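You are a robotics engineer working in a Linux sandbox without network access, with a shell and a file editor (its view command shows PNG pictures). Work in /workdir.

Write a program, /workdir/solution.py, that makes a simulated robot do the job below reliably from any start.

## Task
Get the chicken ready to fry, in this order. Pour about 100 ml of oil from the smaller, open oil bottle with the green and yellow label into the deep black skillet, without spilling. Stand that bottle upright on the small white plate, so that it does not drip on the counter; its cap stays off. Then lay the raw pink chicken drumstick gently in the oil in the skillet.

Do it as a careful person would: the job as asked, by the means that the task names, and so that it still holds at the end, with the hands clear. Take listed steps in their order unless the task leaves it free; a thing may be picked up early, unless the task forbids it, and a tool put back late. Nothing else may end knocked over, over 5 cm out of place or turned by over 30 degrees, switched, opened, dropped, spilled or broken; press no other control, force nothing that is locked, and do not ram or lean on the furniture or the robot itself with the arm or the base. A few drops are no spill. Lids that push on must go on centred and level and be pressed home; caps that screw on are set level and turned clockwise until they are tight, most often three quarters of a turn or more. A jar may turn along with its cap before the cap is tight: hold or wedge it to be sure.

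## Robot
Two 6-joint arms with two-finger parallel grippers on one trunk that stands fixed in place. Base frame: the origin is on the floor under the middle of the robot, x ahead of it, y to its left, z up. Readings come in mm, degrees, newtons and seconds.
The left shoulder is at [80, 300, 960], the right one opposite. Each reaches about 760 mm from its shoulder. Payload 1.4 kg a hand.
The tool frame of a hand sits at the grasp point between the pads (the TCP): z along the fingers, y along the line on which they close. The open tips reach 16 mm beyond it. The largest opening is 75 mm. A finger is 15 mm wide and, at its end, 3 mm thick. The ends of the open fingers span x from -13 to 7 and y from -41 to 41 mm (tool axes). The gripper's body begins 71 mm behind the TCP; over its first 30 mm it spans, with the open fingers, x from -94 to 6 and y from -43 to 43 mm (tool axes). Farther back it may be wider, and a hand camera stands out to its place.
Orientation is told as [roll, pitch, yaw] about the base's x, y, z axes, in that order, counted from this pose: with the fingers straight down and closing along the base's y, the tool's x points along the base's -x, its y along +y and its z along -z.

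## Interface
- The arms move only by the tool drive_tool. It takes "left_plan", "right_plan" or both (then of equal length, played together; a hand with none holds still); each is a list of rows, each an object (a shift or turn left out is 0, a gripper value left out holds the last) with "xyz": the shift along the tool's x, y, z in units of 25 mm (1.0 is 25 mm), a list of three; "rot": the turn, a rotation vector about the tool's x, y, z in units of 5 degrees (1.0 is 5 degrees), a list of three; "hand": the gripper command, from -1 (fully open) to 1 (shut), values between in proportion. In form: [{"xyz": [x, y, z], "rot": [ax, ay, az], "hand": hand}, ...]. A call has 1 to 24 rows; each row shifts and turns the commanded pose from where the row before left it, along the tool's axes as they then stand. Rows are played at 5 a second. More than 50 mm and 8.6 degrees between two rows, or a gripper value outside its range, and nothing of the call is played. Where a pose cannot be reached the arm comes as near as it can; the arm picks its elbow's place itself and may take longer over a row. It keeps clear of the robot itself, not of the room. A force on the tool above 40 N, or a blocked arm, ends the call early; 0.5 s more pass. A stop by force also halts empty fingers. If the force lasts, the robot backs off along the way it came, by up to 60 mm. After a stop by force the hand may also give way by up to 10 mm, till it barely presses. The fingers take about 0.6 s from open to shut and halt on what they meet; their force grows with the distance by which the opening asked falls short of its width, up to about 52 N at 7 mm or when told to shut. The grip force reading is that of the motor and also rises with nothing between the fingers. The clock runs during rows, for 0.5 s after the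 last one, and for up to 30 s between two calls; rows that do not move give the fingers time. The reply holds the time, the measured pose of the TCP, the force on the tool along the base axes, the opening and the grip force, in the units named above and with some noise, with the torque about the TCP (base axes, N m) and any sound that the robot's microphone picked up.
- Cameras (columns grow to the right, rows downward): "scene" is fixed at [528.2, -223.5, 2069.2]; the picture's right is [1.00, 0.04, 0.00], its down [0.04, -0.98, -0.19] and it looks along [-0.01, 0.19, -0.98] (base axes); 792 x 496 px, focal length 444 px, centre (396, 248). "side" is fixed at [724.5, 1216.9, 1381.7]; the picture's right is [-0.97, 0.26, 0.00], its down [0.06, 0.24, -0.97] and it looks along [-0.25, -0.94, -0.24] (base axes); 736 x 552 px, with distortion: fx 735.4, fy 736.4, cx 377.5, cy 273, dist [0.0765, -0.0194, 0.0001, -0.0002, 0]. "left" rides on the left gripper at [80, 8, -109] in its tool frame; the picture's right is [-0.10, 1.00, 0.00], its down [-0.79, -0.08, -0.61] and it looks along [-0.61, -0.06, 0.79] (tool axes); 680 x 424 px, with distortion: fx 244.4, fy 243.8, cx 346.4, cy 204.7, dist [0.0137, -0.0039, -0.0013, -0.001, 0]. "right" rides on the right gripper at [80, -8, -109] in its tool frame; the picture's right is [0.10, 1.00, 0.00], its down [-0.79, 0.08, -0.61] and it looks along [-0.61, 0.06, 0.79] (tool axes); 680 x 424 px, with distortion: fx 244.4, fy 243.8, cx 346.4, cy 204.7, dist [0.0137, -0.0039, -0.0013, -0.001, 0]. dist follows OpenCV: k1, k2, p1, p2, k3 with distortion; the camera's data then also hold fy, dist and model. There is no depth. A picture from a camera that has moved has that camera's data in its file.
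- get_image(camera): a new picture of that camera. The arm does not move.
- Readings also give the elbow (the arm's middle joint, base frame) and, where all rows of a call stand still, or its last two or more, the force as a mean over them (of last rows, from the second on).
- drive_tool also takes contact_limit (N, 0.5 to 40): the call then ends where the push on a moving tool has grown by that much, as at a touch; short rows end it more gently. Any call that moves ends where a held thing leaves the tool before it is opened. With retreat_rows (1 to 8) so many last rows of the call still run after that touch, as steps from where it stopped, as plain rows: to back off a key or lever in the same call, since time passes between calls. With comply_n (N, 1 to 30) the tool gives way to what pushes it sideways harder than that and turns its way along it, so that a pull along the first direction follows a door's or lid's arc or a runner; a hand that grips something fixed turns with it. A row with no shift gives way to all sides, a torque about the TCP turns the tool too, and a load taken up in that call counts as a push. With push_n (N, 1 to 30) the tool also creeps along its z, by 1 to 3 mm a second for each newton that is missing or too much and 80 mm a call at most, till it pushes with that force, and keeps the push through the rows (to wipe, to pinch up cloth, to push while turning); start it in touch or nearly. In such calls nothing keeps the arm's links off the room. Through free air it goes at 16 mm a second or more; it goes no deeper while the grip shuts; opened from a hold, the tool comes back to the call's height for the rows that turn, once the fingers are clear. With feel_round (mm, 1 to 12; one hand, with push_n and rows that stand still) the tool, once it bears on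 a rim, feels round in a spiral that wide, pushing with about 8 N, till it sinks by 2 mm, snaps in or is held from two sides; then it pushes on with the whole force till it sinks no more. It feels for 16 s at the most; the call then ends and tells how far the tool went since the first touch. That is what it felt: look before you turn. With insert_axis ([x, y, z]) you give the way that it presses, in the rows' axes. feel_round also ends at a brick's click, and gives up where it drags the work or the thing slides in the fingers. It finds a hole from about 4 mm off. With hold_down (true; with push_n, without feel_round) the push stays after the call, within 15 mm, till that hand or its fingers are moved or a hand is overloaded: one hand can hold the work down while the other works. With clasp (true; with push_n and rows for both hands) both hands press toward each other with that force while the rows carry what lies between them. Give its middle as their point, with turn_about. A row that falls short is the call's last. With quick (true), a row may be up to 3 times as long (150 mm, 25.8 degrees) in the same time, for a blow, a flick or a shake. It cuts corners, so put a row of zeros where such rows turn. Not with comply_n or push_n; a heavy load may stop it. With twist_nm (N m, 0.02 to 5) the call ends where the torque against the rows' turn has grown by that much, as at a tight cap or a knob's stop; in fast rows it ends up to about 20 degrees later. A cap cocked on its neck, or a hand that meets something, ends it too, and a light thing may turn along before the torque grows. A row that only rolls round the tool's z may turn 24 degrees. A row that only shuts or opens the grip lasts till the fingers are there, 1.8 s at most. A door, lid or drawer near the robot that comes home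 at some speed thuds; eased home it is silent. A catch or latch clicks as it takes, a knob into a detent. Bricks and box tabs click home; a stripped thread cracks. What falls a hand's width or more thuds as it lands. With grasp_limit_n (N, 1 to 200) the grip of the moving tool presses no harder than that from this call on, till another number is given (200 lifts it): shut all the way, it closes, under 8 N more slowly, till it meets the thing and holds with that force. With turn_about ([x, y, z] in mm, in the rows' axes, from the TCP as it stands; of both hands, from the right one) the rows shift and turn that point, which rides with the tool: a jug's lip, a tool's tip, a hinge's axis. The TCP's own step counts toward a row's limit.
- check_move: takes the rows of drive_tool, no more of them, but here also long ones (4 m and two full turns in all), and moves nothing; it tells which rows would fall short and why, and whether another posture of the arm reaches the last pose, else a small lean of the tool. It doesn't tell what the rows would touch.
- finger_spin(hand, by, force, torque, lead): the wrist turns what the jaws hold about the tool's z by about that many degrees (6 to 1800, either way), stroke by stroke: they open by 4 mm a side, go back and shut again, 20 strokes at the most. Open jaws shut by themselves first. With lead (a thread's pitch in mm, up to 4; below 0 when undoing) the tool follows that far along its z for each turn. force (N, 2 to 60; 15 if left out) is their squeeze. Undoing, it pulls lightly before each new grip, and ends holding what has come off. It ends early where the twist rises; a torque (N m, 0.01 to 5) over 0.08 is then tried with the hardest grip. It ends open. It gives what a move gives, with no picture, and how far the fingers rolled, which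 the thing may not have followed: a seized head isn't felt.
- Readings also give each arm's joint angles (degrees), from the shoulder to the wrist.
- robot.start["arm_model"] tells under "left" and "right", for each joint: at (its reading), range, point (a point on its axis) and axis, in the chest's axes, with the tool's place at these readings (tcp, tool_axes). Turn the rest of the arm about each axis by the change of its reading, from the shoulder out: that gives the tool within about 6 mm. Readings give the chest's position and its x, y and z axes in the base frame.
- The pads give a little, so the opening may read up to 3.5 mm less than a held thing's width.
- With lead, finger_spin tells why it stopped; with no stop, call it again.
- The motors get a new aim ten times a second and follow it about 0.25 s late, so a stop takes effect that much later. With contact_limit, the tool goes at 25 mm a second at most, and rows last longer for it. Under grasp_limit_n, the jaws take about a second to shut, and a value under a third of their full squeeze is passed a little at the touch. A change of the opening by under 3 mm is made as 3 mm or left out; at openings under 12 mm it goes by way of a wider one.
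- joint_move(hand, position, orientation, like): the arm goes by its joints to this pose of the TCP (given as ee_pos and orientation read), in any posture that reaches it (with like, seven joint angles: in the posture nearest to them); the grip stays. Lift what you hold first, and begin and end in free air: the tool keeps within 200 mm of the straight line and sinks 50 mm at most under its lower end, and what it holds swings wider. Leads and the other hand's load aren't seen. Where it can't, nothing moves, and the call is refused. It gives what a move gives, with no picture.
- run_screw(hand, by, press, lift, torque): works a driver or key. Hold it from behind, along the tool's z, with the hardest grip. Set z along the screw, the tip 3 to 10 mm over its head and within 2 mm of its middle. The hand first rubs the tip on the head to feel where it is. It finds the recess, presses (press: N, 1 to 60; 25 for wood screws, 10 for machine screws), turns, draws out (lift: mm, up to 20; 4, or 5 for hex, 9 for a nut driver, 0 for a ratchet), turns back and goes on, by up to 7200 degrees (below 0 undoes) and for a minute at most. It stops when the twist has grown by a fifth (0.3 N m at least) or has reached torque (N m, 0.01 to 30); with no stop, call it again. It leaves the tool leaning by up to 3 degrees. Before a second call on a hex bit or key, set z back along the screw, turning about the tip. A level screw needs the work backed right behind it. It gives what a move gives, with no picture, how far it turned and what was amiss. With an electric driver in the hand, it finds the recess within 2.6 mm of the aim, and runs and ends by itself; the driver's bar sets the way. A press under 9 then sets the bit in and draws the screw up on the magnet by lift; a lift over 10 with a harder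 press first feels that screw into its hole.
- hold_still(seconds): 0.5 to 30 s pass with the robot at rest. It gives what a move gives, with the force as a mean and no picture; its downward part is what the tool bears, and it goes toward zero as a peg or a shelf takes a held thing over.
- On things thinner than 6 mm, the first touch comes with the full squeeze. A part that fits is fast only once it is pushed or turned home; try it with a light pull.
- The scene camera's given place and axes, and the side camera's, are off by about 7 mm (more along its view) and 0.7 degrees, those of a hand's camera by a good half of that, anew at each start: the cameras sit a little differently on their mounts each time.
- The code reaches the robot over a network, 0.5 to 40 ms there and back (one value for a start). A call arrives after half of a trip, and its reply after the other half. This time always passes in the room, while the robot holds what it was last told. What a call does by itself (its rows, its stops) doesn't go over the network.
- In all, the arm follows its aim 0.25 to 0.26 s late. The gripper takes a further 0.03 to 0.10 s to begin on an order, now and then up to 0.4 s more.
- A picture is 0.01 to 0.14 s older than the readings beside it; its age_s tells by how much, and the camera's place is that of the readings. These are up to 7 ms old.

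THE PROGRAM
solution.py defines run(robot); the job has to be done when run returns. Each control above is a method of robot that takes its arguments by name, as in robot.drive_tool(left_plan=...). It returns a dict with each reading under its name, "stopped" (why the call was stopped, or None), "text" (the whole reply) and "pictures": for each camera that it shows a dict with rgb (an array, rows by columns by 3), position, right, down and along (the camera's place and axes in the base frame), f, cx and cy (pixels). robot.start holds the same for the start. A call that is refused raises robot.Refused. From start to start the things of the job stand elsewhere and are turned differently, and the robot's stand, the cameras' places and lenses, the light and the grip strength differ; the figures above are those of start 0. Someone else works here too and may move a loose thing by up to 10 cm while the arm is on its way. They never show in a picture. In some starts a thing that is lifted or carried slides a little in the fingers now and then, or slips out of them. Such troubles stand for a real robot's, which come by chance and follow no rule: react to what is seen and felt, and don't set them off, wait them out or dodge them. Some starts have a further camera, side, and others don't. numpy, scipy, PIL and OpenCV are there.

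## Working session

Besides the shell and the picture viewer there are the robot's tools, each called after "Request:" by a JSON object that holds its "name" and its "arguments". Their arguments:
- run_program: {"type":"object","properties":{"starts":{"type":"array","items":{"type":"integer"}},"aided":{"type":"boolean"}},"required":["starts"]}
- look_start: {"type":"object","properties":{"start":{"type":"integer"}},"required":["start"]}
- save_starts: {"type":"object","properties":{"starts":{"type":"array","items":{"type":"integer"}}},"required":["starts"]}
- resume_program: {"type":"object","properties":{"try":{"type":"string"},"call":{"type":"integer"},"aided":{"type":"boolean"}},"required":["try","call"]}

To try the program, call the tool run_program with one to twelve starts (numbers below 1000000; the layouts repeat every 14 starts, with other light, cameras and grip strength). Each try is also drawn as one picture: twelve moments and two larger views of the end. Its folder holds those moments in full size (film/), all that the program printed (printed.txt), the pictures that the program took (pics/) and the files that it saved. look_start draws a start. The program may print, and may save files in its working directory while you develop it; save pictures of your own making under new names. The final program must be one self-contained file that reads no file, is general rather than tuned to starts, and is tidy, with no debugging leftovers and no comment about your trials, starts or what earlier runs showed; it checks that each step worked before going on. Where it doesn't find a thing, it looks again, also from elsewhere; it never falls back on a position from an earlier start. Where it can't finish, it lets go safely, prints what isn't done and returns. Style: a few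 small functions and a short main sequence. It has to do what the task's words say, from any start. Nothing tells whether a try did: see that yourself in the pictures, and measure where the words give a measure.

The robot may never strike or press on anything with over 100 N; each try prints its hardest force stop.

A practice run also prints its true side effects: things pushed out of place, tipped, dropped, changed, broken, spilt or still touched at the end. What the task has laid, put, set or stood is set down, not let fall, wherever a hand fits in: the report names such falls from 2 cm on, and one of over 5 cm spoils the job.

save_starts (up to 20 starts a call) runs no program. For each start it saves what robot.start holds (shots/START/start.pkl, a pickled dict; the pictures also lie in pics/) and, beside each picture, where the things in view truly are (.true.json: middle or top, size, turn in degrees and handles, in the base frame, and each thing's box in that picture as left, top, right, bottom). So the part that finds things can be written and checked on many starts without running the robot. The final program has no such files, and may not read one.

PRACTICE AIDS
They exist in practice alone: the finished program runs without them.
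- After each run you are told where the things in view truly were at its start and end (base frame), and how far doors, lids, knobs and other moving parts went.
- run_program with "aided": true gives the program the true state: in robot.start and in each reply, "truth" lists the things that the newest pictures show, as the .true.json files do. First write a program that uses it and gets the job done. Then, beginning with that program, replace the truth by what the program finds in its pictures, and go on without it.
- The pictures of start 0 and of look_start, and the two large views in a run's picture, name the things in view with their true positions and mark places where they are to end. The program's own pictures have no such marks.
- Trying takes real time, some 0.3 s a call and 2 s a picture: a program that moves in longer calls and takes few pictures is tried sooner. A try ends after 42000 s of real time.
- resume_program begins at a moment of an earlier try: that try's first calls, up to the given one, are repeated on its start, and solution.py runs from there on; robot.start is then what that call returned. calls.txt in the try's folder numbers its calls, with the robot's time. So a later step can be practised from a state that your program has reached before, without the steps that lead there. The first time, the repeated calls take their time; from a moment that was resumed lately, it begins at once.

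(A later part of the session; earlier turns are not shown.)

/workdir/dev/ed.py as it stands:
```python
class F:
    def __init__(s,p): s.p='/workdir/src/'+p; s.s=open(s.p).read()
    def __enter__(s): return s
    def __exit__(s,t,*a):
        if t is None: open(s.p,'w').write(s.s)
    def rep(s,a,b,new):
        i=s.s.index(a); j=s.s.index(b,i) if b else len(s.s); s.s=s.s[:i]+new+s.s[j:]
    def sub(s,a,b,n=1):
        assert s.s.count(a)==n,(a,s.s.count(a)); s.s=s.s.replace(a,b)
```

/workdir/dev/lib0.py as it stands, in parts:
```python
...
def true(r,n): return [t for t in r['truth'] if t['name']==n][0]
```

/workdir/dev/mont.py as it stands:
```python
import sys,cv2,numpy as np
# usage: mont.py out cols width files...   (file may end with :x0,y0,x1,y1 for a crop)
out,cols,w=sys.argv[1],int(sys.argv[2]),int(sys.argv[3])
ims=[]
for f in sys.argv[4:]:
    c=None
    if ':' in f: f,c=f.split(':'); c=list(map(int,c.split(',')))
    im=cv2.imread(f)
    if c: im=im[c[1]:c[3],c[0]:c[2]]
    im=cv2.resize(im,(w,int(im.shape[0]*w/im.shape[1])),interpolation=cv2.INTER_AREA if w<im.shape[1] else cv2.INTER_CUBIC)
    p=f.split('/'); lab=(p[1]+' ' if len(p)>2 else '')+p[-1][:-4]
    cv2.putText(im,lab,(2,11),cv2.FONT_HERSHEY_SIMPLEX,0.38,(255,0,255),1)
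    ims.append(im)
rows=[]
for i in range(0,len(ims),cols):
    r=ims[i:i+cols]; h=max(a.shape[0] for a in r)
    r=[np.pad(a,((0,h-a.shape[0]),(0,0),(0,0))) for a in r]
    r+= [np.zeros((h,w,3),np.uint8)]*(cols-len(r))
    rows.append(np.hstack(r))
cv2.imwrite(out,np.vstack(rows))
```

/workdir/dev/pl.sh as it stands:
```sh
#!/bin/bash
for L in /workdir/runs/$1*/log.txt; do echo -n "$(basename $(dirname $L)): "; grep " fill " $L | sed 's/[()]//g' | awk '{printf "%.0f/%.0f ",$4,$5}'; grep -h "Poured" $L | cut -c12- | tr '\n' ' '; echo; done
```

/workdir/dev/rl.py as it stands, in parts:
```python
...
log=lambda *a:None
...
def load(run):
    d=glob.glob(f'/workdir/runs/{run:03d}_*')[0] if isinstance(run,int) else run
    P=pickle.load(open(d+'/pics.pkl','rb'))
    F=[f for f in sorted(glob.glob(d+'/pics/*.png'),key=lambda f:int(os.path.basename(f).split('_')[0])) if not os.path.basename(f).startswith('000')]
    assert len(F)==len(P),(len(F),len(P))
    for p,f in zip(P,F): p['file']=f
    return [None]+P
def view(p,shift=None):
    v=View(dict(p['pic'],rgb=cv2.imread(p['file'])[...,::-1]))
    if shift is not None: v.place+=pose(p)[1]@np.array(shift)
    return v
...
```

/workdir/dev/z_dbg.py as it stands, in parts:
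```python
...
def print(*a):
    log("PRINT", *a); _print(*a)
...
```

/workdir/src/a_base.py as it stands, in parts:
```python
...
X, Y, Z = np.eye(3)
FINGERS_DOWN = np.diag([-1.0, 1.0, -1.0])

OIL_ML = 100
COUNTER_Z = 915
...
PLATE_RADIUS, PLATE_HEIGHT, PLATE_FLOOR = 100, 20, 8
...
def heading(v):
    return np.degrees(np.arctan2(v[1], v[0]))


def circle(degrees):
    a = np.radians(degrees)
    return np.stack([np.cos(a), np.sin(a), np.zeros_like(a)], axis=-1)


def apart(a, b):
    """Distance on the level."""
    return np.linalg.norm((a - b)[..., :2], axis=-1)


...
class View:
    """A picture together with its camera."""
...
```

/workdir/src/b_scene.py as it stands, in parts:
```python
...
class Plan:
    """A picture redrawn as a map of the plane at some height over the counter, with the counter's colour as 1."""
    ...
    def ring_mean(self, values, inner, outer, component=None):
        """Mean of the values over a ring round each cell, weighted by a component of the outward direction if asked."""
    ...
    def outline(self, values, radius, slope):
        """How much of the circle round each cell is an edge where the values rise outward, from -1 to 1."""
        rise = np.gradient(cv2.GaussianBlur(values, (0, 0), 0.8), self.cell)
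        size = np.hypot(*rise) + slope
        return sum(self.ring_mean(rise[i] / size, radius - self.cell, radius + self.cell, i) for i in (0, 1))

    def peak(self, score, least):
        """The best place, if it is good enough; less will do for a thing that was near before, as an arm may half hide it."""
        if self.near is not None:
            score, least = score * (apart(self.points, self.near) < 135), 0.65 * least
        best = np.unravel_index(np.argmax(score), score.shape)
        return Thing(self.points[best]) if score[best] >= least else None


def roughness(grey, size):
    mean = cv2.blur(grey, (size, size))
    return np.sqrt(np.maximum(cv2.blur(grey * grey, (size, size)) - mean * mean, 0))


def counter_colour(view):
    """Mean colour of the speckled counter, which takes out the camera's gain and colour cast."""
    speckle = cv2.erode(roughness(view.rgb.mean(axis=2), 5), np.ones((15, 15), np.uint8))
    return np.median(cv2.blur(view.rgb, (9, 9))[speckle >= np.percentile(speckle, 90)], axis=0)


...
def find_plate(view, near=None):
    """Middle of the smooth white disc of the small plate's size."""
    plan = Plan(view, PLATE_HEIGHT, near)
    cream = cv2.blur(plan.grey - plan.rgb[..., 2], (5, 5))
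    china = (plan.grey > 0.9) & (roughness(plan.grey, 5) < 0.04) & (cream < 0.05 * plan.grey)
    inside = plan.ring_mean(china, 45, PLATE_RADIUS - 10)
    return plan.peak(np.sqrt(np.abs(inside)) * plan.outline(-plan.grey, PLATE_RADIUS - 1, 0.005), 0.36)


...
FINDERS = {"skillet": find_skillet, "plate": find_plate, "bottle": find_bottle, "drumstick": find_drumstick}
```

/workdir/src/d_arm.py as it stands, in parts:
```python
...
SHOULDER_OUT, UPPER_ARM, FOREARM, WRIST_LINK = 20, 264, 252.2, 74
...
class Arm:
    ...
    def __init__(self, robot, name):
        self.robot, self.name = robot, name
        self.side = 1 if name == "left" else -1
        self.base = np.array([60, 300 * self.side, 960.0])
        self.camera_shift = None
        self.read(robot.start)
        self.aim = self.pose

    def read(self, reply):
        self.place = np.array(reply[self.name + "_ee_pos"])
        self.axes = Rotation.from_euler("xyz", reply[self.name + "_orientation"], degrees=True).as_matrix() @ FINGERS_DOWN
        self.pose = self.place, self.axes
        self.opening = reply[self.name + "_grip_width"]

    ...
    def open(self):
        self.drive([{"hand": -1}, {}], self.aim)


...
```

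```bash
cd /workdir; for s in 108 112 100; do echo == $s; grep -v "fill\|met \|held\|meat\|sight" runs/024_start$s/log.txt | cut -c1-150 | awk '!/watch/ || /plate/'; done; dev/pl.sh 024 | cut -c1-330
```

```text
== 108
  15.7 p1 approach right (0 0) 53.3
  20.1 p4 camera 96.7 [0.7 -2.6 -3.9]
  20.1 p4 face [429.3 -144.3 904.4] [6.2 -7.4 99.5] [342.1 -189.7 1063.2] [0.7 -2.6 -3.9]
  22.7 p5 face [430.3 -151.7 905.3] [9.4 -5.9 99.4] [381.1 -174.2 1010.7] [0.7 -2.6 -3.9]
  25.0 p6 face [430.9 -151.4 907.5] [8.9 -5.9 99.4] [407.2 -170.6 1014.4] [0.7 -2.6 -3.9]
  30.0 p6 holding 66.5 [437.4 -157.8 1015.8]
  34.7 p6 holding 29.1 [436.4 -163.1 1116.9]
  43.0 p7 approach right (20 0) 53.3
  48.2 p10 face [408.3 -151.7 909.3] [8.6 -7.2 99.4] [336.7 -224.5 1061.6] [0.7 -2.6 -3.9]
  50.7 p11 face [409.5 -157.9 909.7] [10.6 -5.0 99.3] [372.4 -200.6 1020.2] [0.7 -2.6 -3.9]
  53.0 p12 face [409.5 -159.9 910.6] [10.9 -3.8 99.3] [395.8 -187.1 1016.8] [0.7 -2.6 -3.9]
  59.1 p12 holding 66.5 [419.6 -165.6 1020.1]
  63.2 p13 pouring right (-1 0 0 170) 22.7
 127.9 p49 PRINT Poured about 104 ml.
 129.4 p49 holding 66.4 [476.4 144.7 1122.1]
 131.0 p49 holding 66.4 [476.1 144.8 1122.3]
 132.1 p50 PRINT Not done: stand the bottle on the plate, lay the drumstick in the oil (the right arm has no room for the approach).
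 133.8 p50 holding 66.4 [461.8 142.4 1132.4]
 146.8 p51 down [-3.1 0.9 1.6] [-0.0 -0.0 -4.0]
== 112
  15.9 p1 approach right (0 0) 53.3
  20.2 p4 camera 96.7 [-7.8 -0.1 3.2]
  20.2 p4 face [490.8 -177.7 914.8] [1.2 -4.4 99.9] [379.0 -221.8 1061.8] [-7.8 -0.1 3.2]
  24.3 p5 face [489.3 -180.0 914.7] [3.4 -4.0 99.9] [435.0 -196.7 1023.4] [-7.8 -0.1 3.2]
  26.4 p6 face [490.3 -181.9 915.4] [1.6 -4.4 99.9] [458.3 -192.2 1023.3] [-7.8 -0.1 3.2]
  27.3 p7 face [490.4 -182.1 915.4] [1.7 -4.0 99.9] [460.3 -193.5 1025.7] [-7.8 -0.1 3.2]
  33.5 p7 holding 64.0 [489.7 -186.0 1026.0]
  41.0 p10 PRINT pour: the bottle has slid in the fingers
  42.5 p10 holding 64.0 [489.1 -194.4 1186.5]
  52.1 p13 holding 27.5 [494.6 -186.9 1145.3]
  60.5 p14 approach right (20 0) 53.3
  65.4 p17 face [483.7 -183.4 916.0] [2.6 -4.5 99.9] [400.0 -245.7 1059.3] [-7.8 -0.1 3.2]
  68.3 p18 face [481.8 -187.3 915.2] [4.7 -3.0 99.8] [438.3 -222.4 1025.7] [-7.8 -0.1 3.2]
  70.3 p19 face [482.4 -187.2 915.8] [4.8 -3.0 99.8] [457.7 -211.5 1021.7] [-7.8 -0.1 3.2]
  74.9 p19 holding 65.6 [484.0 -191.8 1025.0]
  79.1 p20 pouring right (-1 0 0 170) 22.7
 142.1 p53 PRINT Poured about 103 ml.
 143.7 p53 holding 65.3 [489.4 137.4 1123.0]
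 145.2 p53 holding 65.3 [489.3 137.5 1123.2]
 146.1 p54 approach right (0 0) 61.3
 148.8 p55 watch plate [0.0 0.0 0.0]
 150.5 p56 watch plate [0.0 0.0 0.0]
 152.1 p57 watch plate [0.0 0.0 0.0]
 154.0 p58 watch plate [-35.0 -130.0 0.0]
 154.0 p58 PRINT stand_on_plate: the plate moved
 155.6 p58 holding 65.3 [535.1 -306.1 1153.0]
 157.2 p58 holding 65.3 [535.1 -306.2 1153.0]
 158.3 p59 approach right (0 0) 61.3
 160.6 p60 watch plate [35.0 130.0 0.0]
 160.6 p60 PRINT stand_on_plate: the plate moved
 162.2 p60 holding 65.3 [506.0 -434.2 1130.8]
 163.8 p60 holding 65.3 [506.0 -434.2 1130.8]
 164.7 p61 approach right (0 0) 61.3
 166.4 p62 watch plate [0.0 0.0 0.0]
 173.7 p63 down [-2.9 0.1 -1.8] [0.0 0.0 -4.0]
 176.9 p64 face [504.6 -374.2 921.7] [0.9 -3.8 99.9] [505.9 -379.7 1031.6] [-7.8 -0.1 3.2]
 186.2 p65 bottle off centre [-9.5 -1.0 0.0]
 186.2 p66 drumstick off centre [-87.4 301.1 0.0]
 191.8 p70 camera 95.0 [2.4 4.4 2.2]
 195.4 p71 shift [9.9 11.4 0.0]
 202.8 p71 holding 47.3 [520.0 337.3 921.6]
 206.5 p71 laying ease 25.1
 211.7 p72 over [554.5 56.3 921.6]
 213.4 p73 holding 47.5 [554.3 56.9 1023.4]
 218.4 p73 down [3.8 -3.1 6.7] [0.0 -0.0 -4.0]
 231.3 p74 drumstick off centre [-45.6 15.6 0.0]
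== 100
  16.4 p1 approach right (0 0) 53.3
  21.1 p4 camera 98.3 [-1.4 -3.6 3.8]
  21.1 p4 face [567.1 -172.3 941.1] [-8.2 -0.1 99.7] [462.7 -219.9 1055.1] [-1.4 -3.6 3.8]
  23.3 p5 face [566.9 -173.7 938.7] [-6.9 -0.1 99.8] [499.8 -183.9 1050.2] [-1.4 -3.6 3.8]
  25.2 p6 face [566.6 -177.0 936.5] [-5.6 0.5 99.8] [525.1 -180.5 1048.9] [-1.4 -3.6 3.8]
  26.0 p7 face [566.4 -177.5 936.5] [-5.6 0.4 99.8] [527.4 -184.5 1044.2] [-1.4 -3.6 3.8]
  30.3 p7 holding 64.9 [556.6 -177.7 1046.7]
  35.7 p7 holding 28.2 [555.3 -184.4 1146.3]
  44.2 p8 approach right (20 0) 53.3
  48.9 p11 face [550.3 -184.9 939.5] [-8.2 -0.2 99.7] [461.1 -241.0 1056.3] [-1.4 -3.6 3.8]
  51.5 p12 face [548.4 -186.5 936.9] [-6.9 1.1 99.8] [492.1 -217.8 1048.2] [-1.4 -3.6 3.8]
  53.4 p13 face [549.3 -186.7 936.0] [-6.3 1.8 99.8] [512.0 -204.6 1044.7] [-1.4 -3.6 3.8]
  58.5 p13 holding 65.5 [539.9 -187.0 1046.1]
  62.7 p14 pouring right (-1 10 0 170) 22.7
 116.7 p35 PRINT Poured about 89 ml.
 118.2 p35 holding 64.3 [499.0 115.2 1157.7]
 119.7 p35 holding 64.3 [498.9 115.2 1157.8]
 120.6 p36 approach right (0 0) 61.3
 123.6 p37 watch plate [0.0 0.0 0.0]
 125.4 p38 watch plate [0.0 0.0 0.0]
 127.0 p39 watch plate None
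 129.0 p40 watch plate [0.0 5.0 0.0]
 130.8 p41 watch plate [0.0 5.0 0.0]
 131.9 p42 watch plate [0.0 5.0 0.0]
 139.5 p43 down [-3.2 0.1 -2.7] [0.0 0.0 -4.0]
 140.6 p43 down [-1.2 -0.7 -2.5] [0.0 0.0 -9.0]
 143.8 p44 face [525.9 -364.3 940.5] [-6.3 2.1 99.8] [528.5 -358.5 1056.1] [-1.4 -3.6 3.8]
 153.9 p45 bottle off centre [-9.0 0.5 0.0]
 153.9 p46 drumstick off centre [-155.5 221.8 0.0]
 160.0 p50 camera 90.0 [-1.9 -1.1 -2.0]
 163.4 p51 shift [-3.4 18.9 0.0]
 171.1 p51 holding 45.3 [514.7 292.4 936.7]
 174.7 p51 laying ease 15.5
 179.2 p52 over [627.9 113.1 936.7]
 180.8 p53 holding 45.3 [623.8 114.4 1033.0]
 188.7 p53 down [-0.6 0.4 0.5] [0.0 0.0 -4.0]
 200.8 p54 drumstick off centre [-37.5 50.3 0.0]
024_start100: 361/-26 369/-20 345/-10 344/-6 342/-6 337/1 335/4 323/3 322/5 307/4 296/4 282/4 264/4 262/4 256/3 255/-12 254/-9 254/-6 255/-5 PRINT Poured about 89 ml. 
024_start104: 307/-34 308/-23 304/-14 294/-8 294/-6 296/-6 285/1 292/4 295/5 286/6 290/6 287/6 284/7 283/7 291/8 265/6 261/8 256/7 249/8 243/8 232/8 226/8 232/9 213/9 212/8 198/8 191/-8 188/-8 192/-6 PRINT Poured about 106 ml. 
024_start105: 411/-27 421/-21 384/-7 380/-6 378/-6 401/-0 403/3 399/4 402/4 399/4 396/4 392/4 396/5 394/6 380/6 376/6 372/6 365/7 359/7 352/6 341/6 344/7 329/6 328/8 319/7 309/-8 308/-8 307/-7 PRINT Poured about 99 ml. 
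024_start107: 248/-43 287/-38 287/-27 290/-17 279/-8 276/-6 275/-5 275/2 274/4 264/5 270/5 264/5 257/6 250/5 243/6 240/6 233/6 232/7 223/6 223/8 208/6 202/7 196/7 183/7 180/-9 179/-7 176/-7 PRINT Poured about 99 ml. 
024_start108: 443/-40 412/-20 425/-16 429/-9 422/-8 432/-5 409/1 408/3 410/5 412/5 413/6 409/6 414/6 414/7 412/8 407/7 407/8 411/9 402/8 403/9 397/10 396/10 388/10 381/10 372/10 359/9 354/10 344/10 351/11 335/10 324/11 314/-5 312/-6 309/-6 PRINT Poured about 104 ml. 
024_start110: 296/-35 284/-25 282/-15 271/-7 275/-7 269/-6 276/2 269/4 276/5 264/5 255/6 243/5 231/5 229/5 221/4 222/6 214/6 204/6 196/6 189/6 189/-10 185/-9 181/-6 PRINT Poured about 93 ml. 
024_start111: 418/-16 400/-10 405/-7 403/-6 406/2 411/4 413/5 412/6 414/6 409/5 407/7 399/6 394/6 390/6 381/6 374/6 366/7 354/6 356/7 349/7 341/6 336/7 328/6 330/8 306/-9 311/-8 308/-6 PRINT Poured about 105 ml. 
024_start112: 354/-39 357/-28 365/-19 342/-11 342/-7 344/-5 347/-5 352/2 344/4 344/5 345/5 347/5 341/6 341/6 334/7 336/8 329/7 326/8 316/8 317/8 313/8 299/9 296/9 291/9 283/9 271/9 264/9 256/10 246/-7 242/-7 243/-6 PRINT Poured about 103 ml. 
```

```bash
cd /workdir && cat > dev/t8.py <<'EOF'
exec(open('/workdir/dev/rl.py').read())
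old=Plan.peak
def peak(self,score,least):
    s=score.copy(); out=[]
    for _ in range(3):
        b=np.unravel_index(np.argmax(s),s.shape); out.append('%s %.2f'%(self.points[b][:2],s[b])); s[apart(self.points,self.points[b])<60]=-1
    print('   ',*out); return old(self,score,least)
Plan.peak=peak
P=load('/workdir/runs/024_start108')
for i in (1,7):
    print(i,P[i]['file']); print(find_plate(view(P[i])))
Q=load('/workdir/runs/024_start112')
for i in (14,57,58,60,62):
    print(i,Q[i]['file']); print(find_plate(view(Q[i]),None if i==14 else np.array([514,-379,915.])))
os.system('python3 dev/mont.py /tmp/m.png 2 700 '+' '.join(p['file'][9:] for p in (P[1],P[7],Q[58],Q[62])))
EOF
python3 dev/t8.py
```

```text
1 /workdir/runs/024_start108/pics/009_scene.png
    [ 857.5 -702.5] 0.62 [ 502.5 -347.5] 0.56 [472.5 737.5] 0.20
Thing(place=array([ 857.5, -702.5,  915. ]), way=None)
7 /workdir/runs/024_start108/pics/034_scene.png
    [ 857.5 -702.5] 0.63 [ 502.5 -347.5] 0.56 [472.5 737.5] 0.20
Thing(place=array([ 857.5, -702.5,  915. ]), way=None)
14 /workdir/runs/024_start112/pics/055_scene.png
    [ 505.  -392.5] 0.48 [ 467.5 -527.5] 0.28 [ 470. -165.] 0.24
Thing(place=array([ 505. , -392.5,  915. ]), way=None)
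57 /workdir/runs/024_start112/pics/176_scene.png
    [ 504.  -391.5] 0.52 [ 469.  -526.5] 0.29 [ 449. -364.] 0.16
Thing(place=array([ 504. , -391.5,  915. ]), way=None)
58 /workdir/runs/024_start112/pics/178_scene.png
    [ 469.  -526.5] 0.38 [ 474. -164.] 0.19 [ 586.5 -201.5] 0.17
None
60 /workdir/runs/024_start112/pics/184_scene.png
    [ 504.  -391.5] 0.44 [ 649.  -536.5] 0.19 [ 474. -164.] 0.18
Thing(place=array([ 504. , -391.5,  915. ]), way=None)
62 /workdir/runs/024_start112/pics/190_scene.png
    [ 506.5 -391.5] 0.23 [ 591.5 -536.5] 0.22 [ 469.  -526.5] 0.21
None
```

View /tmp/m.png

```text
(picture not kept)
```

```bash
cd /workdir; cat dev/test_scene.py
```

```text
import pickle,json,glob,sys,time,numpy as np
exec(open('src/a_base.py').read()+open('src/b_scene.py').read())
np.set_printoptions(precision=2,suppress=True,linewidth=200)
SC=[];DF=[]
def peak(self,score,least):
    b=np.unravel_index(np.argmax(score),score.shape); far=apart(self.points,self.points[b])>120
    SC.extend([score[b],score[far].max()]); return self.points[b]
Plan.peak=peak
df=drumstick_fit
def drumstick_fit(p,c):
    r=df(p,c); DF.append(r); return r
rows=[];S=sorted(int(x.split('/')[1]) for x in glob.glob('shots/*'))
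for s in S:
    d=pickle.load(open(f'shots/{s}/start.pkl','rb')); T={}
    for f in glob.glob(f'shots/{s}/pics/*.true.json'):
        for t in json.load(open(f))['things']: T[t['name']]=t
    v=View(d['pictures']['scene']); SC.clear();DF.clear(); t0=time.time()
    k=T['deep skillet']; kc=k['centre']-circle(k['yaw'])*95.5
    sk=find_skillet(v); h=find_handle(v,sk); pl=find_plate(v); b=find_bottle(v); dr=find_drumstick(v)
    e=(sk-kc); D=T['chicken drumstick']; dc=D['centre']-circle(D['yaw'])*20+e
    rows.append([apart(sk,kc),(heading(h)-k['yaw']+180)%360-180,apart(pl-e,T['side plate']['centre']),apart(b-e,T['oil bottle']['centre']),*SC,apart(dr[0],dc) if dr else 999,heading(dr[1])-D['yaw'] if dr else 999,min([9]+[f[0] for f in DF if apart(f[1],dc)<40]),min([9]+[f[0] for f in DF if apart(f[1],dc)>60])])
rows=np.array(rows);S=np.array(S)
for i,n in enumerate('sk handle plate bottle skS sk2 plS pl2 boS bo2 drum dyaw dfit dfit2'.split()):
    o=np.argsort(rows[:,i]); print(n,'med %.2f'%np.median(rows[:,i]),'low',rows[o[:4],i],S[o[:4]],'high',rows[o[-4:],i],S[o[-4:]])
print(time.time()-t0)
```

Request:
{"name": "save_starts", "arguments": {"starts": [200,201,202,203,204,205,206,207,208,209,210,211,212,213,214,215,216,217,218,219]}}

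```text
shots/200: start.pkl, pics/000_scene.true.json, pics/000_right.true.json, pics/000_left.true.json, pics/000_side.true.json
shots/201: start.pkl, pics/000_scene.true.json, pics/000_right.true.json, pics/000_left.true.json, pics/000_side.true.json
shots/202: start.pkl, pics/000_scene.true.json, pics/000_right.true.json, pics/000_left.true.json, pics/000_side.true.json
shots/203: start.pkl, pics/000_scene.true.json, pics/000_right.true.json, pics/000_left.true.json, pics/000_side.true.json
shots/204: start.pkl, pics/000_scene.true.json, pics/000_right.true.json, pics/000_left.true.json, pics/000_side.true.json
shots/205: start.pkl, pics/000_scene.true.json, pics/000_right.true.json, pics/000_left.true.json, pics/000_side.true.json
shots/206: start.pkl, pics/000_scene.true.json, pics/000_right.true.json, pics/000_left.true.json, pics/000_side.true.json
shots/207: start.pkl, pics/000_scene.true.json, pics/000_right.true.json, pics/000_left.true.json, pics/000_side.true.json
shots/208: start.pkl, pics/000_scene.true.json, pics/000_right.true.json, pics/000_left.true.json, pics/000_side.true.json
shots/209: start.pkl, pics/000_scene.true.json, pics/000_right.true.json, pics/000_left.true.json, pics/000_side.true.json
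shots/210: start.pkl, pics/000_scene.true.json, pics/000_right.true.json, pics/000_left.true.json, pics/000_side.true.json
shots/211: start.pkl, pics/000_scene.true.json, pics/000_right.true.json, pics/000_left.true.json, pics/000_side.true.json
shots/212: start.pkl, pics/000_scene.true.json, pics/000_right.true.json, pics/000_left.true.json, pics/000_side.true.json
shots/213: start.pkl, pics/000_scene.true.json, pics/000_right.true.json, pics/000_left.true.json, pics/000_side.true.json
shots/214: start.pkl, pics/000_scene.true.json, pics/000_right.true.json, pics/000_left.true.json, pics/000_side.true.json
shots/215: start.pkl, pics/000_scene.true.json, pics/000_right.true.json, pics/000_left.true.json, pics/000_side.true.json
shots/216: start.pkl, pics/000_scene.true.json, pics/000_right.true.json, pics/000_left.true.json, pics/000_side.true.json
shots/217: start.pkl, pics/000_scene.true.json, pics/000_right.true.json, pics/000_left.true.json, pics/000_side.true.json
shots/218: start.pkl, pics/000_scene.true.json, pics/000_right.true.json, pics/000_left.true.json, pics/000_side.true.json
shots/219: start.pkl, pics/000_scene.true.json, pics/000_right.true.json, pics/000_left.true.json, pics/000_side.true.json
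```

Request:
{"name": "save_starts", "arguments": {"starts": [220,221,222,223,224,225,226,227,228,229,230,231,232,233,234,235,236,237,238,239]}}

```text
shots/220: start.pkl, pics/000_scene.true.json, pics/000_right.true.json, pics/000_left.true.json, pics/000_side.true.json
shots/221: start.pkl, pics/000_scene.true.json, pics/000_right.true.json, pics/000_left.true.json, pics/000_side.true.json
shots/222: start.pkl, pics/000_scene.true.json, pics/000_right.true.json, pics/000_left.true.json, pics/000_side.true.json
shots/223: start.pkl, pics/000_scene.true.json, pics/000_right.true.json, pics/000_left.true.json, pics/000_side.true.json
shots/224: start.pkl, pics/000_scene.true.json, pics/000_right.true.json, pics/000_left.true.json, pics/000_side.true.json
shots/225: start.pkl, pics/000_scene.true.json, pics/000_right.true.json, pics/000_left.true.json, pics/000_side.true.json
shots/226: start.pkl, pics/000_scene.true.json, pics/000_right.true.json, pics/000_left.true.json, pics/000_side.true.json
shots/227: start.pkl, pics/000_scene.true.json, pics/000_right.true.json, pics/000_left.true.json, pics/000_side.true.json
shots/228: start.pkl, pics/000_scene.true.json, pics/000_right.true.json, pics/000_left.true.json, pics/000_side.true.json
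shots/229: start.pkl, pics/000_scene.true.json, pics/000_right.true.json, pics/000_left.true.json, pics/000_side.true.json
shots/230: start.pkl, pics/000_scene.true.json, pics/000_right.true.json, pics/000_left.true.json, pics/000_side.true.json
shots/231: start.pkl, pics/000_scene.true.json, pics/000_right.true.json, pics/000_left.true.json, pics/000_side.true.json
shots/232: start.pkl, pics/000_scene.true.json, pics/000_right.true.json, pics/000_left.true.json, pics/000_side.true.json
shots/233: start.pkl, pics/000_scene.true.json, pics/000_right.true.json, pics/000_left.true.json, pics/000_side.true.json
shots/234: start.pkl, pics/000_scene.true.json, pics/000_right.true.json, pics/000_left.true.json, pics/000_side.true.json
shots/235: start.pkl, pics/000_scene.true.json, pics/000_right.true.json, pics/000_left.true.json, pics/000_side.true.json
shots/236: start.pkl, pics/000_scene.true.json, pics/000_right.true.json, pics/000_left.true.json, pics/000_side.true.json
shots/237: start.pkl, pics/000_scene.true.json, pics/000_right.true.json, pics/000_left.true.json, pics/000_side.true.json
shots/238: start.pkl, pics/000_scene.true.json, pics/000_right.true.json, pics/000_left.true.json, pics/000_side.true.json
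shots/239: start.pkl, pics/000_scene.true.json, pics/000_right.true.json, pics/000_left.true.json, pics/000_side.true.json
```

Request:
{"name": "save_starts", "arguments": {"starts": [240,241,242,243,244,245,246,247,248,249,250,251,252,253,254,255,256,257,258,259]}}

```text
shots/240: start.pkl, pics/000_scene.true.json, pics/000_right.true.json, pics/000_left.true.json, pics/000_side.true.json
shots/241: start.pkl, pics/000_scene.true.json, pics/000_right.true.json, pics/000_left.true.json, pics/000_side.true.json
shots/242: start.pkl, pics/000_scene.true.json, pics/000_right.true.json, pics/000_left.true.json, pics/000_side.true.json
shots/243: start.pkl, pics/000_scene.true.json, pics/000_right.true.json, pics/000_left.true.json, pics/000_side.true.json
shots/244: start.pkl, pics/000_scene.true.json, pics/000_right.true.json, pics/000_left.true.json, pics/000_side.true.json
shots/245: start.pkl, pics/000_scene.true.json, pics/000_right.true.json, pics/000_left.true.json, pics/000_side.true.json
shots/246: start.pkl, pics/000_scene.true.json, pics/000_right.true.json, pics/000_left.true.json, pics/000_side.true.json
shots/247: start.pkl, pics/000_scene.true.json, pics/000_right.true.json, pics/000_left.true.json, pics/000_side.true.json
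shots/248: start.pkl, pics/000_scene.true.json, pics/000_right.true.json, pics/000_left.true.json, pics/000_side.true.json
shots/249: start.pkl, pics/000_scene.true.json, pics/000_right.true.json, pics/000_left.true.json, pics/000_side.true.json
start 250: the simulator could not run this start; take another
shots/251: start.pkl, pics/000_scene.true.json, pics/000_right.true.json, pics/000_left.true.json, pics/000_side.true.json
shots/252: start.pkl, pics/000_scene.true.json, pics/000_right.true.json, pics/000_left.true.json, pics/000_side.true.json
shots/253: start.pkl, pics/000_scene.true.json, pics/000_right.true.json, pics/000_left.true.json, pics/000_side.true.json
shots/254: start.pkl, pics/000_scene.true.json, pics/000_right.true.json, pics/000_left.true.json, pics/000_side.true.json
shots/255: start.pkl, pics/000_scene.true.json, pics/000_right.true.json, pics/000_left.true.json, pics/000_side.true.json
shots/256: start.pkl, pics/000_scene.true.json, pics/000_right.true.json, pics/000_left.true.json, pics/000_side.true.json
shots/257: start.pkl, pics/000_scene.true.json, pics/000_right.true.json, pics/000_left.true.json, pics/000_side.true.json
shots/258: start.pkl, pics/000_scene.true.json, pics/000_right.true.json, pics/000_left.true.json, pics/000_side.true.json
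shots/259: start.pkl, pics/000_scene.true.json, pics/000_right.true.json, pics/000_left.true.json, pics/000_side.true.json
```

```bash
cd /workdir && cat > dev/ds.py <<'EOF'
"""scene data set: yields (name, picture dict, truth places)"""
exec(open('/workdir/dev/rl.py').read())
def truth(lay):
    T={}
    for s in range(lay,42,14):
        for f in glob.glob(f'/workdir/shots/{s}/pics/*.true.json'):
            for t in json.load(open(f))['things']: T[t['name']]=t
    k,D=T['deep skillet'],T['chicken drumstick']
    return dict(skillet=k['centre']-circle(k['yaw'])*95.5,plate=np.array(T['side plate']['centre']),bottle=np.array(T['oil bottle']['centre']),
                drumstick=D['centre']-circle(D['yaw'])*20,handle=k['yaw'],dyaw=D['yaw'])
TR=[truth(l) for l in range(14)]
def dataset():
    try: return pickle.load(open('/tmp/ds.pkl','rb'))
    except Exception: pass
    out=[]
    for f in sorted(glob.glob('/workdir/shots/*/start.pkl'),key=lambda f:int(f.split('/')[3])):
        s=int(f.split('/')[3]); out.append((str(s),pickle.load(open(f,'rb'))['pictures']['scene'],TR[s%14]))
    for d in sorted(glob.glob('/workdir/runs/02[124-9]_*/pics.pkl')):
        d=os.path.dirname(d); s=int(d.split('start')[1]); p=load(d)[1]
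        out.append(('r%d'%s,dict(p['pic'],rgb=cv2.imread(p['file'])[...,::-1]),TR[s%14]))
    pickle.dump(out,open('/tmp/ds.pkl','wb')); return out
def worse(pic,rng):
    g=np.exp(rng.uniform(np.log(.75),np.log(1.15)))*np.exp(rng.normal(size=3)*.02)
    im=cv2.GaussianBlur(pic['rgb'].astype(np.float32),(0,0),rng.uniform(.1,.7))
    sat=np.clip((im-245)/10,0,1); im=im*g; im=im*(1-sat)+sat*min(255,255*g.mean())
    return dict(pic,rgb=np.clip(im+rng.normal(size=im.shape)*rng.uniform(0,2.5),0,255).astype(np.uint8))
def table(rows,names,cols):
    rows=np.array(rows,float); names=np.array(names)
    for i,n in enumerate(cols.split()):
        o=np.argsort(rows[:,i]); f=lambda k:' '.join('%.2f(%s)'%(rows[j,i],names[j]) for j in k)
        print('%-7s med %.2f low'%(n,np.median(rows[:,i])),f(o[:4]),'high',f(o[-4:]))
EOF
cat > dev/test_scene.py <<'EOF'
exec(open('/workdir/dev/ds.py').read())
SC=[];DF=[];W=[None]
pk=Plan.peak
def peak(self,score,least):
    d=apart(self.points,W[0]); SC.extend([score[d<45].max(),score[d>70].max()]); return pk(self,score,0)
Plan.peak=peak
df=drumstick_fit
def drumstick_fit(p,c):
    r=df(p,c); DF.append(r); return r
rows=[];N=[];rng=np.random.default_rng(int(sys.argv[1]) if len(sys.argv)>1 else 0)
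for n,pic,T in dataset():
    v=View(worse(pic,rng) if len(sys.argv)>1 else pic); SC.clear();DF.clear(); R={}
    for k in FINDERS: W[0]=T[k]; R[k]=FINDERS[k](v)
    e=R['skillet'].place-T['skillet']; dr=R['drumstick']; dc=T['drumstick']+e; N.append(n)
    rows.append([apart(e,0),(heading(R['skillet'].way)-T['handle']+180)%360-180,apart(R['plate'].place-e,T['plate']),apart(R['bottle'].place-e,T['bottle']),*SC,apart(dr[0],dc) if dr else 999,heading(dr[1])-T['dyaw'] if dr else 999,min([9]+[f[0] for f in DF if apart(f[1][0],dc)<40]),min([9]+[f[0] for f in DF if apart(f[1][0],dc)>60]),counter_colour(v).mean()])
table(rows,N,'sk handle plate bottle skS sk2 plS pl2 boS bo2 drum dyaw dfit dfit2 counter')
EOF
time OMP_NUM_THREADS=1 python3 dev/test_scene.py
```

```text
sk      med 10.43 low 1.12(19) 1.12(55) 1.12(232) 1.58(202) high 24.93(r2) 24.93(2) 26.88(213) 27.35(226)
handle  med 1.00 low -2.00(254) -1.00(30) -1.00(226) -1.00(44) high 3.00(246) 3.00(232) 3.00(27) 3.00(4)
plate   med 4.37 low 0.50(21) 1.12(10) 1.12(38) 1.12(211) high 10.59(25) 12.07(254) 13.25(226) 508.78(r108)
bottle  med 4.03 low 0.71(55) 0.71(34) 0.71(244) 0.71(222) high 10.30(259) 10.31(18) 13.07(254) 14.17(226)
skS     med 0.78 low 0.44(11) 0.46(39) 0.55(249) 0.57(27) high 0.88(233) 0.88(r109) 0.88(205) 0.88(1)
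sk2     med 0.28 low 0.18(67) 0.22(233) 0.23(227) 0.23(216) high 0.36(207) 0.36(245) 0.36(21) 0.38(20)
plS     med 0.79 low 0.27(208) 0.37(236) 0.39(96) 0.43(222) high 0.91(232) 0.92(31) 0.92(33) 0.93(8)
pl2     med 0.21 low 0.14(r12) 0.14(r113) 0.15(r6) 0.16(r13) high 0.31(46) 0.31(242) 0.42(220) 0.62(r108)
boS     med 0.84 low 0.44(243) 0.53(6) 0.53(r6) 0.60(67) high 0.88(239) 0.88(r5) 0.88(241) 0.88(5)
bo2     med 0.22 low 0.05(r125) 0.06(254) 0.06(r111) 0.06(209) high 0.28(9) 0.29(206) 0.29(r114) 0.30(201)
drum    med 5.21 low 0.25(248) 0.66(32) 1.16(95) 1.39(28) high 13.19(4) 13.62(20) 16.58(204) 999.00(235)
dyaw    med 1.78 low -1.15(204) -0.86(201) -0.26(256) -0.14(20) high 4.24(207) 4.25(243) 5.23(249) 999.00(235)
dfit    med 0.13 low 0.09(205) 0.09(r113) 0.09(82) 0.10(230) high 0.19(r6) 0.22(226) 0.30(25) 0.74(235)
dfit2   med 0.66 low 0.36(237) 0.37(205) 0.38(2) 0.40(256) high 0.95(223) 0.96(13) 0.98(67) 1.03(40)
counter med 178.75 low 142.66(219) 147.62(r111) 151.24(17) 154.44(1) high 204.55(r108) 207.48(r112) 211.72(228) 215.60(27)
real	1m23.664s
user	1m19.741s
sys	0m5.339s
```

```bash
cd /workdir; python3 dev/mont.py /tmp/m.png 3 600 shots/208/pics/000_scene.png shots/236/pics/000_scene.png shots/220/pics/000_scene.png shots/235/pics/000_scene.png shots/243/pics/000_scene.png shots/27/pics/000_scene.png
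```

```text
(no output)
```

View /tmp/m.png

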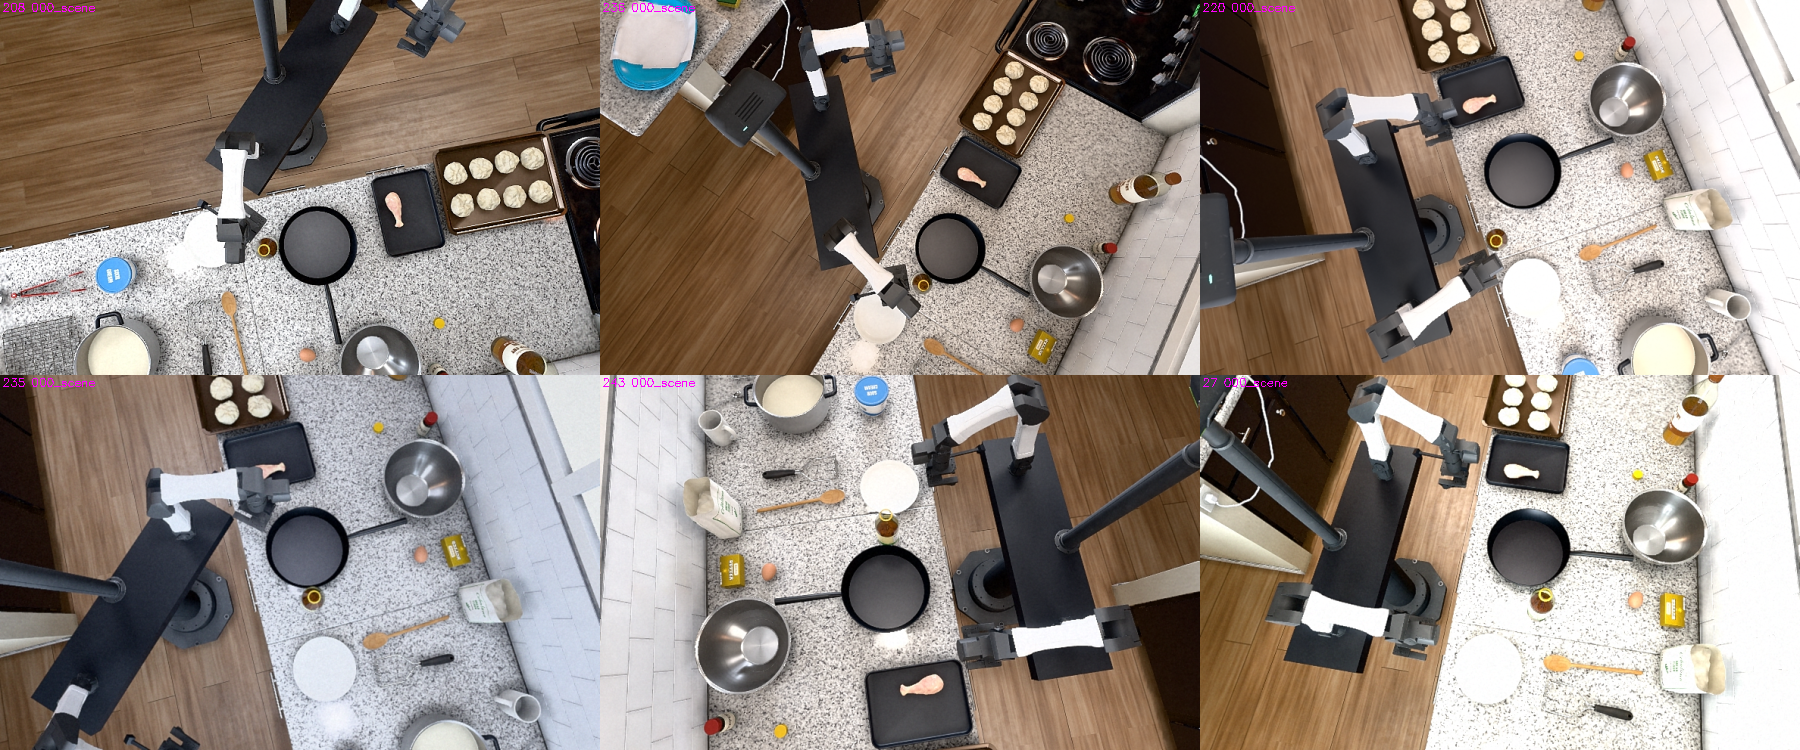

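```bash
cd /workdir && cat > dev/t10.py <<'EOF'
exec(open('/workdir/dev/ds.py').read())
def scores(v,near):
    plan = Plan(v, PLATE_HEIGHT, near); R=PLATE_RADIUS
    cream = cv2.blur(plan.grey - plan.rgb[..., 2], (5, 5)); rough=roughness(plan.grey, 5)
    china = (plan.grey > 0.9) & (rough < 0.04) & (cream < 0.05 * plan.grey)
    inside = np.abs(plan.ring_mean(china, 45, R - 10))
    o=plan.outline(-plan.grey, R - 1, 0.005)
    rim=np.abs(plan.ring_mean(china, R-22, R - 10))
    g=-np.maximum(plan.grey,.7)
    o2=plan.outline(g,R-1,.005)
    side=np.maximum(np.maximum(plan.outline(g,R-14,.005),plan.outline(g,R+12,.005)),0)
    step=np.maximum(rim-plan.ring_mean(china,R+2,R+14),0)
    return plan,[np.sqrt(inside)*o,np.sqrt(inside)*(o2-side),np.sqrt(step)*o,np.sqrt(step)*(o2-side)]
rows=[];N=[]
for n,pic,T in dataset():
    if not n.startswith('r') and int(n)%14==12: continue
    plan,S=scores(View(pic),None); d=apart(plan.points,T['plate'])
    ok=np.minimum(apart(plan.points,np.array([80,300,0])),apart(plan.points,np.array([80,-300,0])))<780
    rows.append([x for s in S for x in (s[d<45].max(),s[(d>60)&ok].max())]); N.append(n)
table(rows,N,'A a B b C c D d')
rows=[];N=[]
for dd in sorted(glob.glob('/workdir/runs/02[124-9]_*')):
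    P=load(dd); s=int(dd.split('start')[1]); T=TR[s%14]
    c=find_plate(view(P[1]),T['plate']).place
    for l in open(dd+'/log.txt'):
        if 'watch plate' in l or 'bottle off' in l:
            i=int(l.split()[1][1:]); plan,S=scores(view(P[i]),c); d=apart(plan.points,c)
            rows.append([x for q in S for x in (q[d<18].max() if 'off' in l else .6,q[(d>18)&(d<135)].max())]); N.append('%d/%d'%(s,i))
print('near (true: with the bottle on it)'); table(rows,N,'A a B b C c D d')
EOF
time OMP_NUM_THREADS=1 python3 dev/t10.py
```

```text
A       med 0.83 low 0.49(r112) 0.56(r108) 0.61(14) 0.62(27) high 0.91(232) 0.92(31) 0.92(33) 0.93(8)
a       med 0.21 low 0.15(r109) 0.15(r6) 0.16(r12) 0.16(r113) high 0.29(r112) 0.30(202) 0.31(46) 0.31(242)
B       med 0.82 low 0.48(r112) 0.56(14) 0.56(r108) 0.62(27) high 0.91(232) 0.91(33) 0.91(31) 0.93(8)
b       med 0.14 low 0.10(r113) 0.11(r114) 0.11(r13) 0.11(239) high 0.18(242) 0.20(237) 0.20(13) 0.20(46)
C       med 0.81 low 0.42(r112) 0.51(r108) 0.55(14) 0.59(53) high 0.91(232) 0.92(31) 0.92(33) 0.93(8)
c       med 0.16 low 0.08(r109) 0.10(r12) 0.10(r113) 0.10(r13) high 0.25(202) 0.27(237) 0.28(242) 0.28(46)
D       med 0.81 low 0.41(r112) 0.51(14) 0.51(r108) 0.59(53) high 0.91(232) 0.91(31) 0.92(33) 0.93(8)
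d       med 0.10 low 0.05(r107) 0.06(r9) 0.06(r109) 0.06(r111) high 0.16(13) 0.17(242) 0.18(237) 0.19(46)
near (true: with the bottle on it)
A       med 0.60 low 0.45(112/65) 0.57(109/39) 0.58(9/43) 0.59(100/45) high 0.81(2/49) 0.81(6/41) 0.82(10/45) 0.84(110/42)
a       med 0.18 low 0.09(9/38) 0.09(113/44) 0.10(114/45) 0.10(114/47) high 0.25(112/57) 0.25(125/53) 0.25(110/36) 0.33(112/58)
B       med 0.60 low 0.44(112/65) 0.57(109/39) 0.58(9/43) 0.59(100/45) high 0.81(2/49) 0.81(10/45) 0.82(6/41) 0.84(110/42)
b       med 0.12 low 0.07(125/54) 0.07(114/45) 0.08(101/39) 0.08(9/38) high 0.17(0/48) 0.17(0/41) 0.18(0/40) 0.19(100/38)
C       med 0.60 low 0.41(112/65) 0.56(109/39) 0.60(102/45) 0.60(9/43) high 0.87(13/48) 0.87(110/42) 0.87(125/59) 0.87(111/50)
c       med 0.12 low 0.06(113/44) 0.06(9/38) 0.07(114/45) 0.07(114/47) high 0.17(9/37) 0.18(112/65) 0.20(125/53) 0.26(112/58)
D       med 0.60 low 0.40(112/65) 0.56(109/39) 0.60(102/45) 0.60(9/43) high 0.87(125/59) 0.87(110/42) 0.87(13/48) 0.87(111/50)
d       med 0.07 low 0.04(125/54) 0.05(9/38) 0.05(105/44) 0.05(5/36) high 0.11(6/41) 0.12(106/42) 0.12(9/37) 0.12(100/38)
real	0m37.876s
user	0m36.549s
sys	0m1.090s
```

```bash
cd /workdir && PYTHONPATH=dev python3 - <<'EOF'
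from ed import F
with F('b_scene.py') as f:
    f.sub('''    """Middle of the smooth white disc of the small plate's size."""''','''    """Middle of the smooth white disc of the small plate's size; unlike a patch of glare, it ends sharply."""''')
    f.sub('''    inside = plan.ring_mean(china, 45, PLATE_RADIUS - 10)
    return plan.peak(np.sqrt(np.abs(inside)) * plan.outline(-plan.grey, PLATE_RADIUS - 1, 0.005), 0.36)
''','''    step = plan.ring_mean(china, PLATE_RADIUS - 22, PLATE_RADIUS - 10) - plan.ring_mean(china, PLATE_RADIUS + 2, PLATE_RADIUS + 14)
    rim, *beside = (plan.outline(-np.maximum(plan.grey, 0.7), PLATE_RADIUS + out, 0.005) for out in (-1, -14, 12))
    return plan.peak(np.sqrt(np.maximum(step, 0)) * (rim - np.max(beside, axis=0, initial=0)), 0.28)
''')
    f.sub('''        """The best place, if it is good enough; less will do for a thing that was near before, as an arm may half hide it."""
''','''        """The best place in reach, if it is good enough; less will do near an earlier sighting, as an arm may hide a part."""
        score = score * (apart(np.abs(self.points), SHOULDER) < REACH)
''')
with F('a_base.py') as f:
    f.sub('''FINGERS_DOWN = np.diag([-1.0, 1.0, -1.0])
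''','''FINGERS_DOWN = np.diag([-1.0, 1.0, -1.0])
SHOULDER, REACH = np.array([80, 300, 960.0]), 790
''')
with F('d_arm.py') as f:
    f.sub('np.array([60, 300 * self.side, 960.0])','SHOULDER * (1, self.side, 1) - SHOULDER_OUT * X')
EOF
cat > dev/t11.py <<'EOF'
"""margins of the finders on the scene pictures taken during runs"""
exec(open('/workdir/dev/ds.py').read())
import collections
L=[]; pk=Plan.peak
def peak(self,score,least): L.append((self,score*(apart(np.abs(self.points),SHOULDER)<REACH))); return pk(self,score,least)
Plan.peak=peak
DF=[]; df=drumstick_fit
def drumstick_fit(p,c):
    r=df(p,c); DF.append(r); return r
R=collections.defaultdict(list)
for dd in sorted(glob.glob('/workdir/runs/02[124-9]_*/log.txt')):
    dd=dd[:-8]; P=load(dd); s=int(dd.split('start')[1]); seen={}
    for l in open(dd+'/log.txt'):
        w=l.split()
        if len(w)<3: continue
        i=int(w[1][1:]); n='%d/%d'%(s,i)
        if 'Poured' in l: seen['poured']=1
        names=['skillet','plate','bottle'] if w[2]=='approach' and 'poured' not in seen else ['bottle','plate'] if 'bottle off' in l else ['skillet','drumstick'] if 'drumstick off' in l else []
        for k in names:
            DF.clear(); t=FINDERS[k](view(P[i])); seen[k]=t.place
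            if k=='drumstick': R['drum in pan' if apart(t.place,seen['skillet'])<120 else 'drum'].append((n,min(f[0] for f in DF),min([9]+[f[0] for f in DF if apart(f[1][0],t.place)>40])))
            else: pl,sc=L[-1]; R[k+(' on plate' if 'bottle off' in l else '')].append((n,sc.max(),sc[apart(pl.points,t.place)>20].max()))
        if w[2]=='watch':
            k=w[3]; DF.clear(); t=FINDERS[k](view(P[i]),seen[k])
            if k=='drumstick': R['watch drum'].append((n,apart(t.place,seen[k]) if t else 0,min([9]+[f[0] for f in DF if apart(f[1][0],seen[k])>18])))
            else: pl,sc=L[-1]; d=apart(pl.points,seen[k]); R['watch '+k].append((n,apart(t.place,seen[k]) if t else 0,sc[(d>18)&(d<135)].max()))
        L.clear()
for k,r in R.items(): print(k,len(r)); table([x[1:] for x in r],[x[0] for x in r],'own rival')
EOF
time OMP_NUM_THREADS=1 python3 dev/t11.py
```

```text
Traceback (most recent call last):
  File "/workdir/dev/t11.py", line 24, in <module>
    k=w[3]; DF.clear(); t=FINDERS[k](view(P[i]),seen[k])
                                                ~~~~^^^
KeyError: 'bottle'

real	0m0.403s
user	0m0.266s
sys	0m0.066s
```

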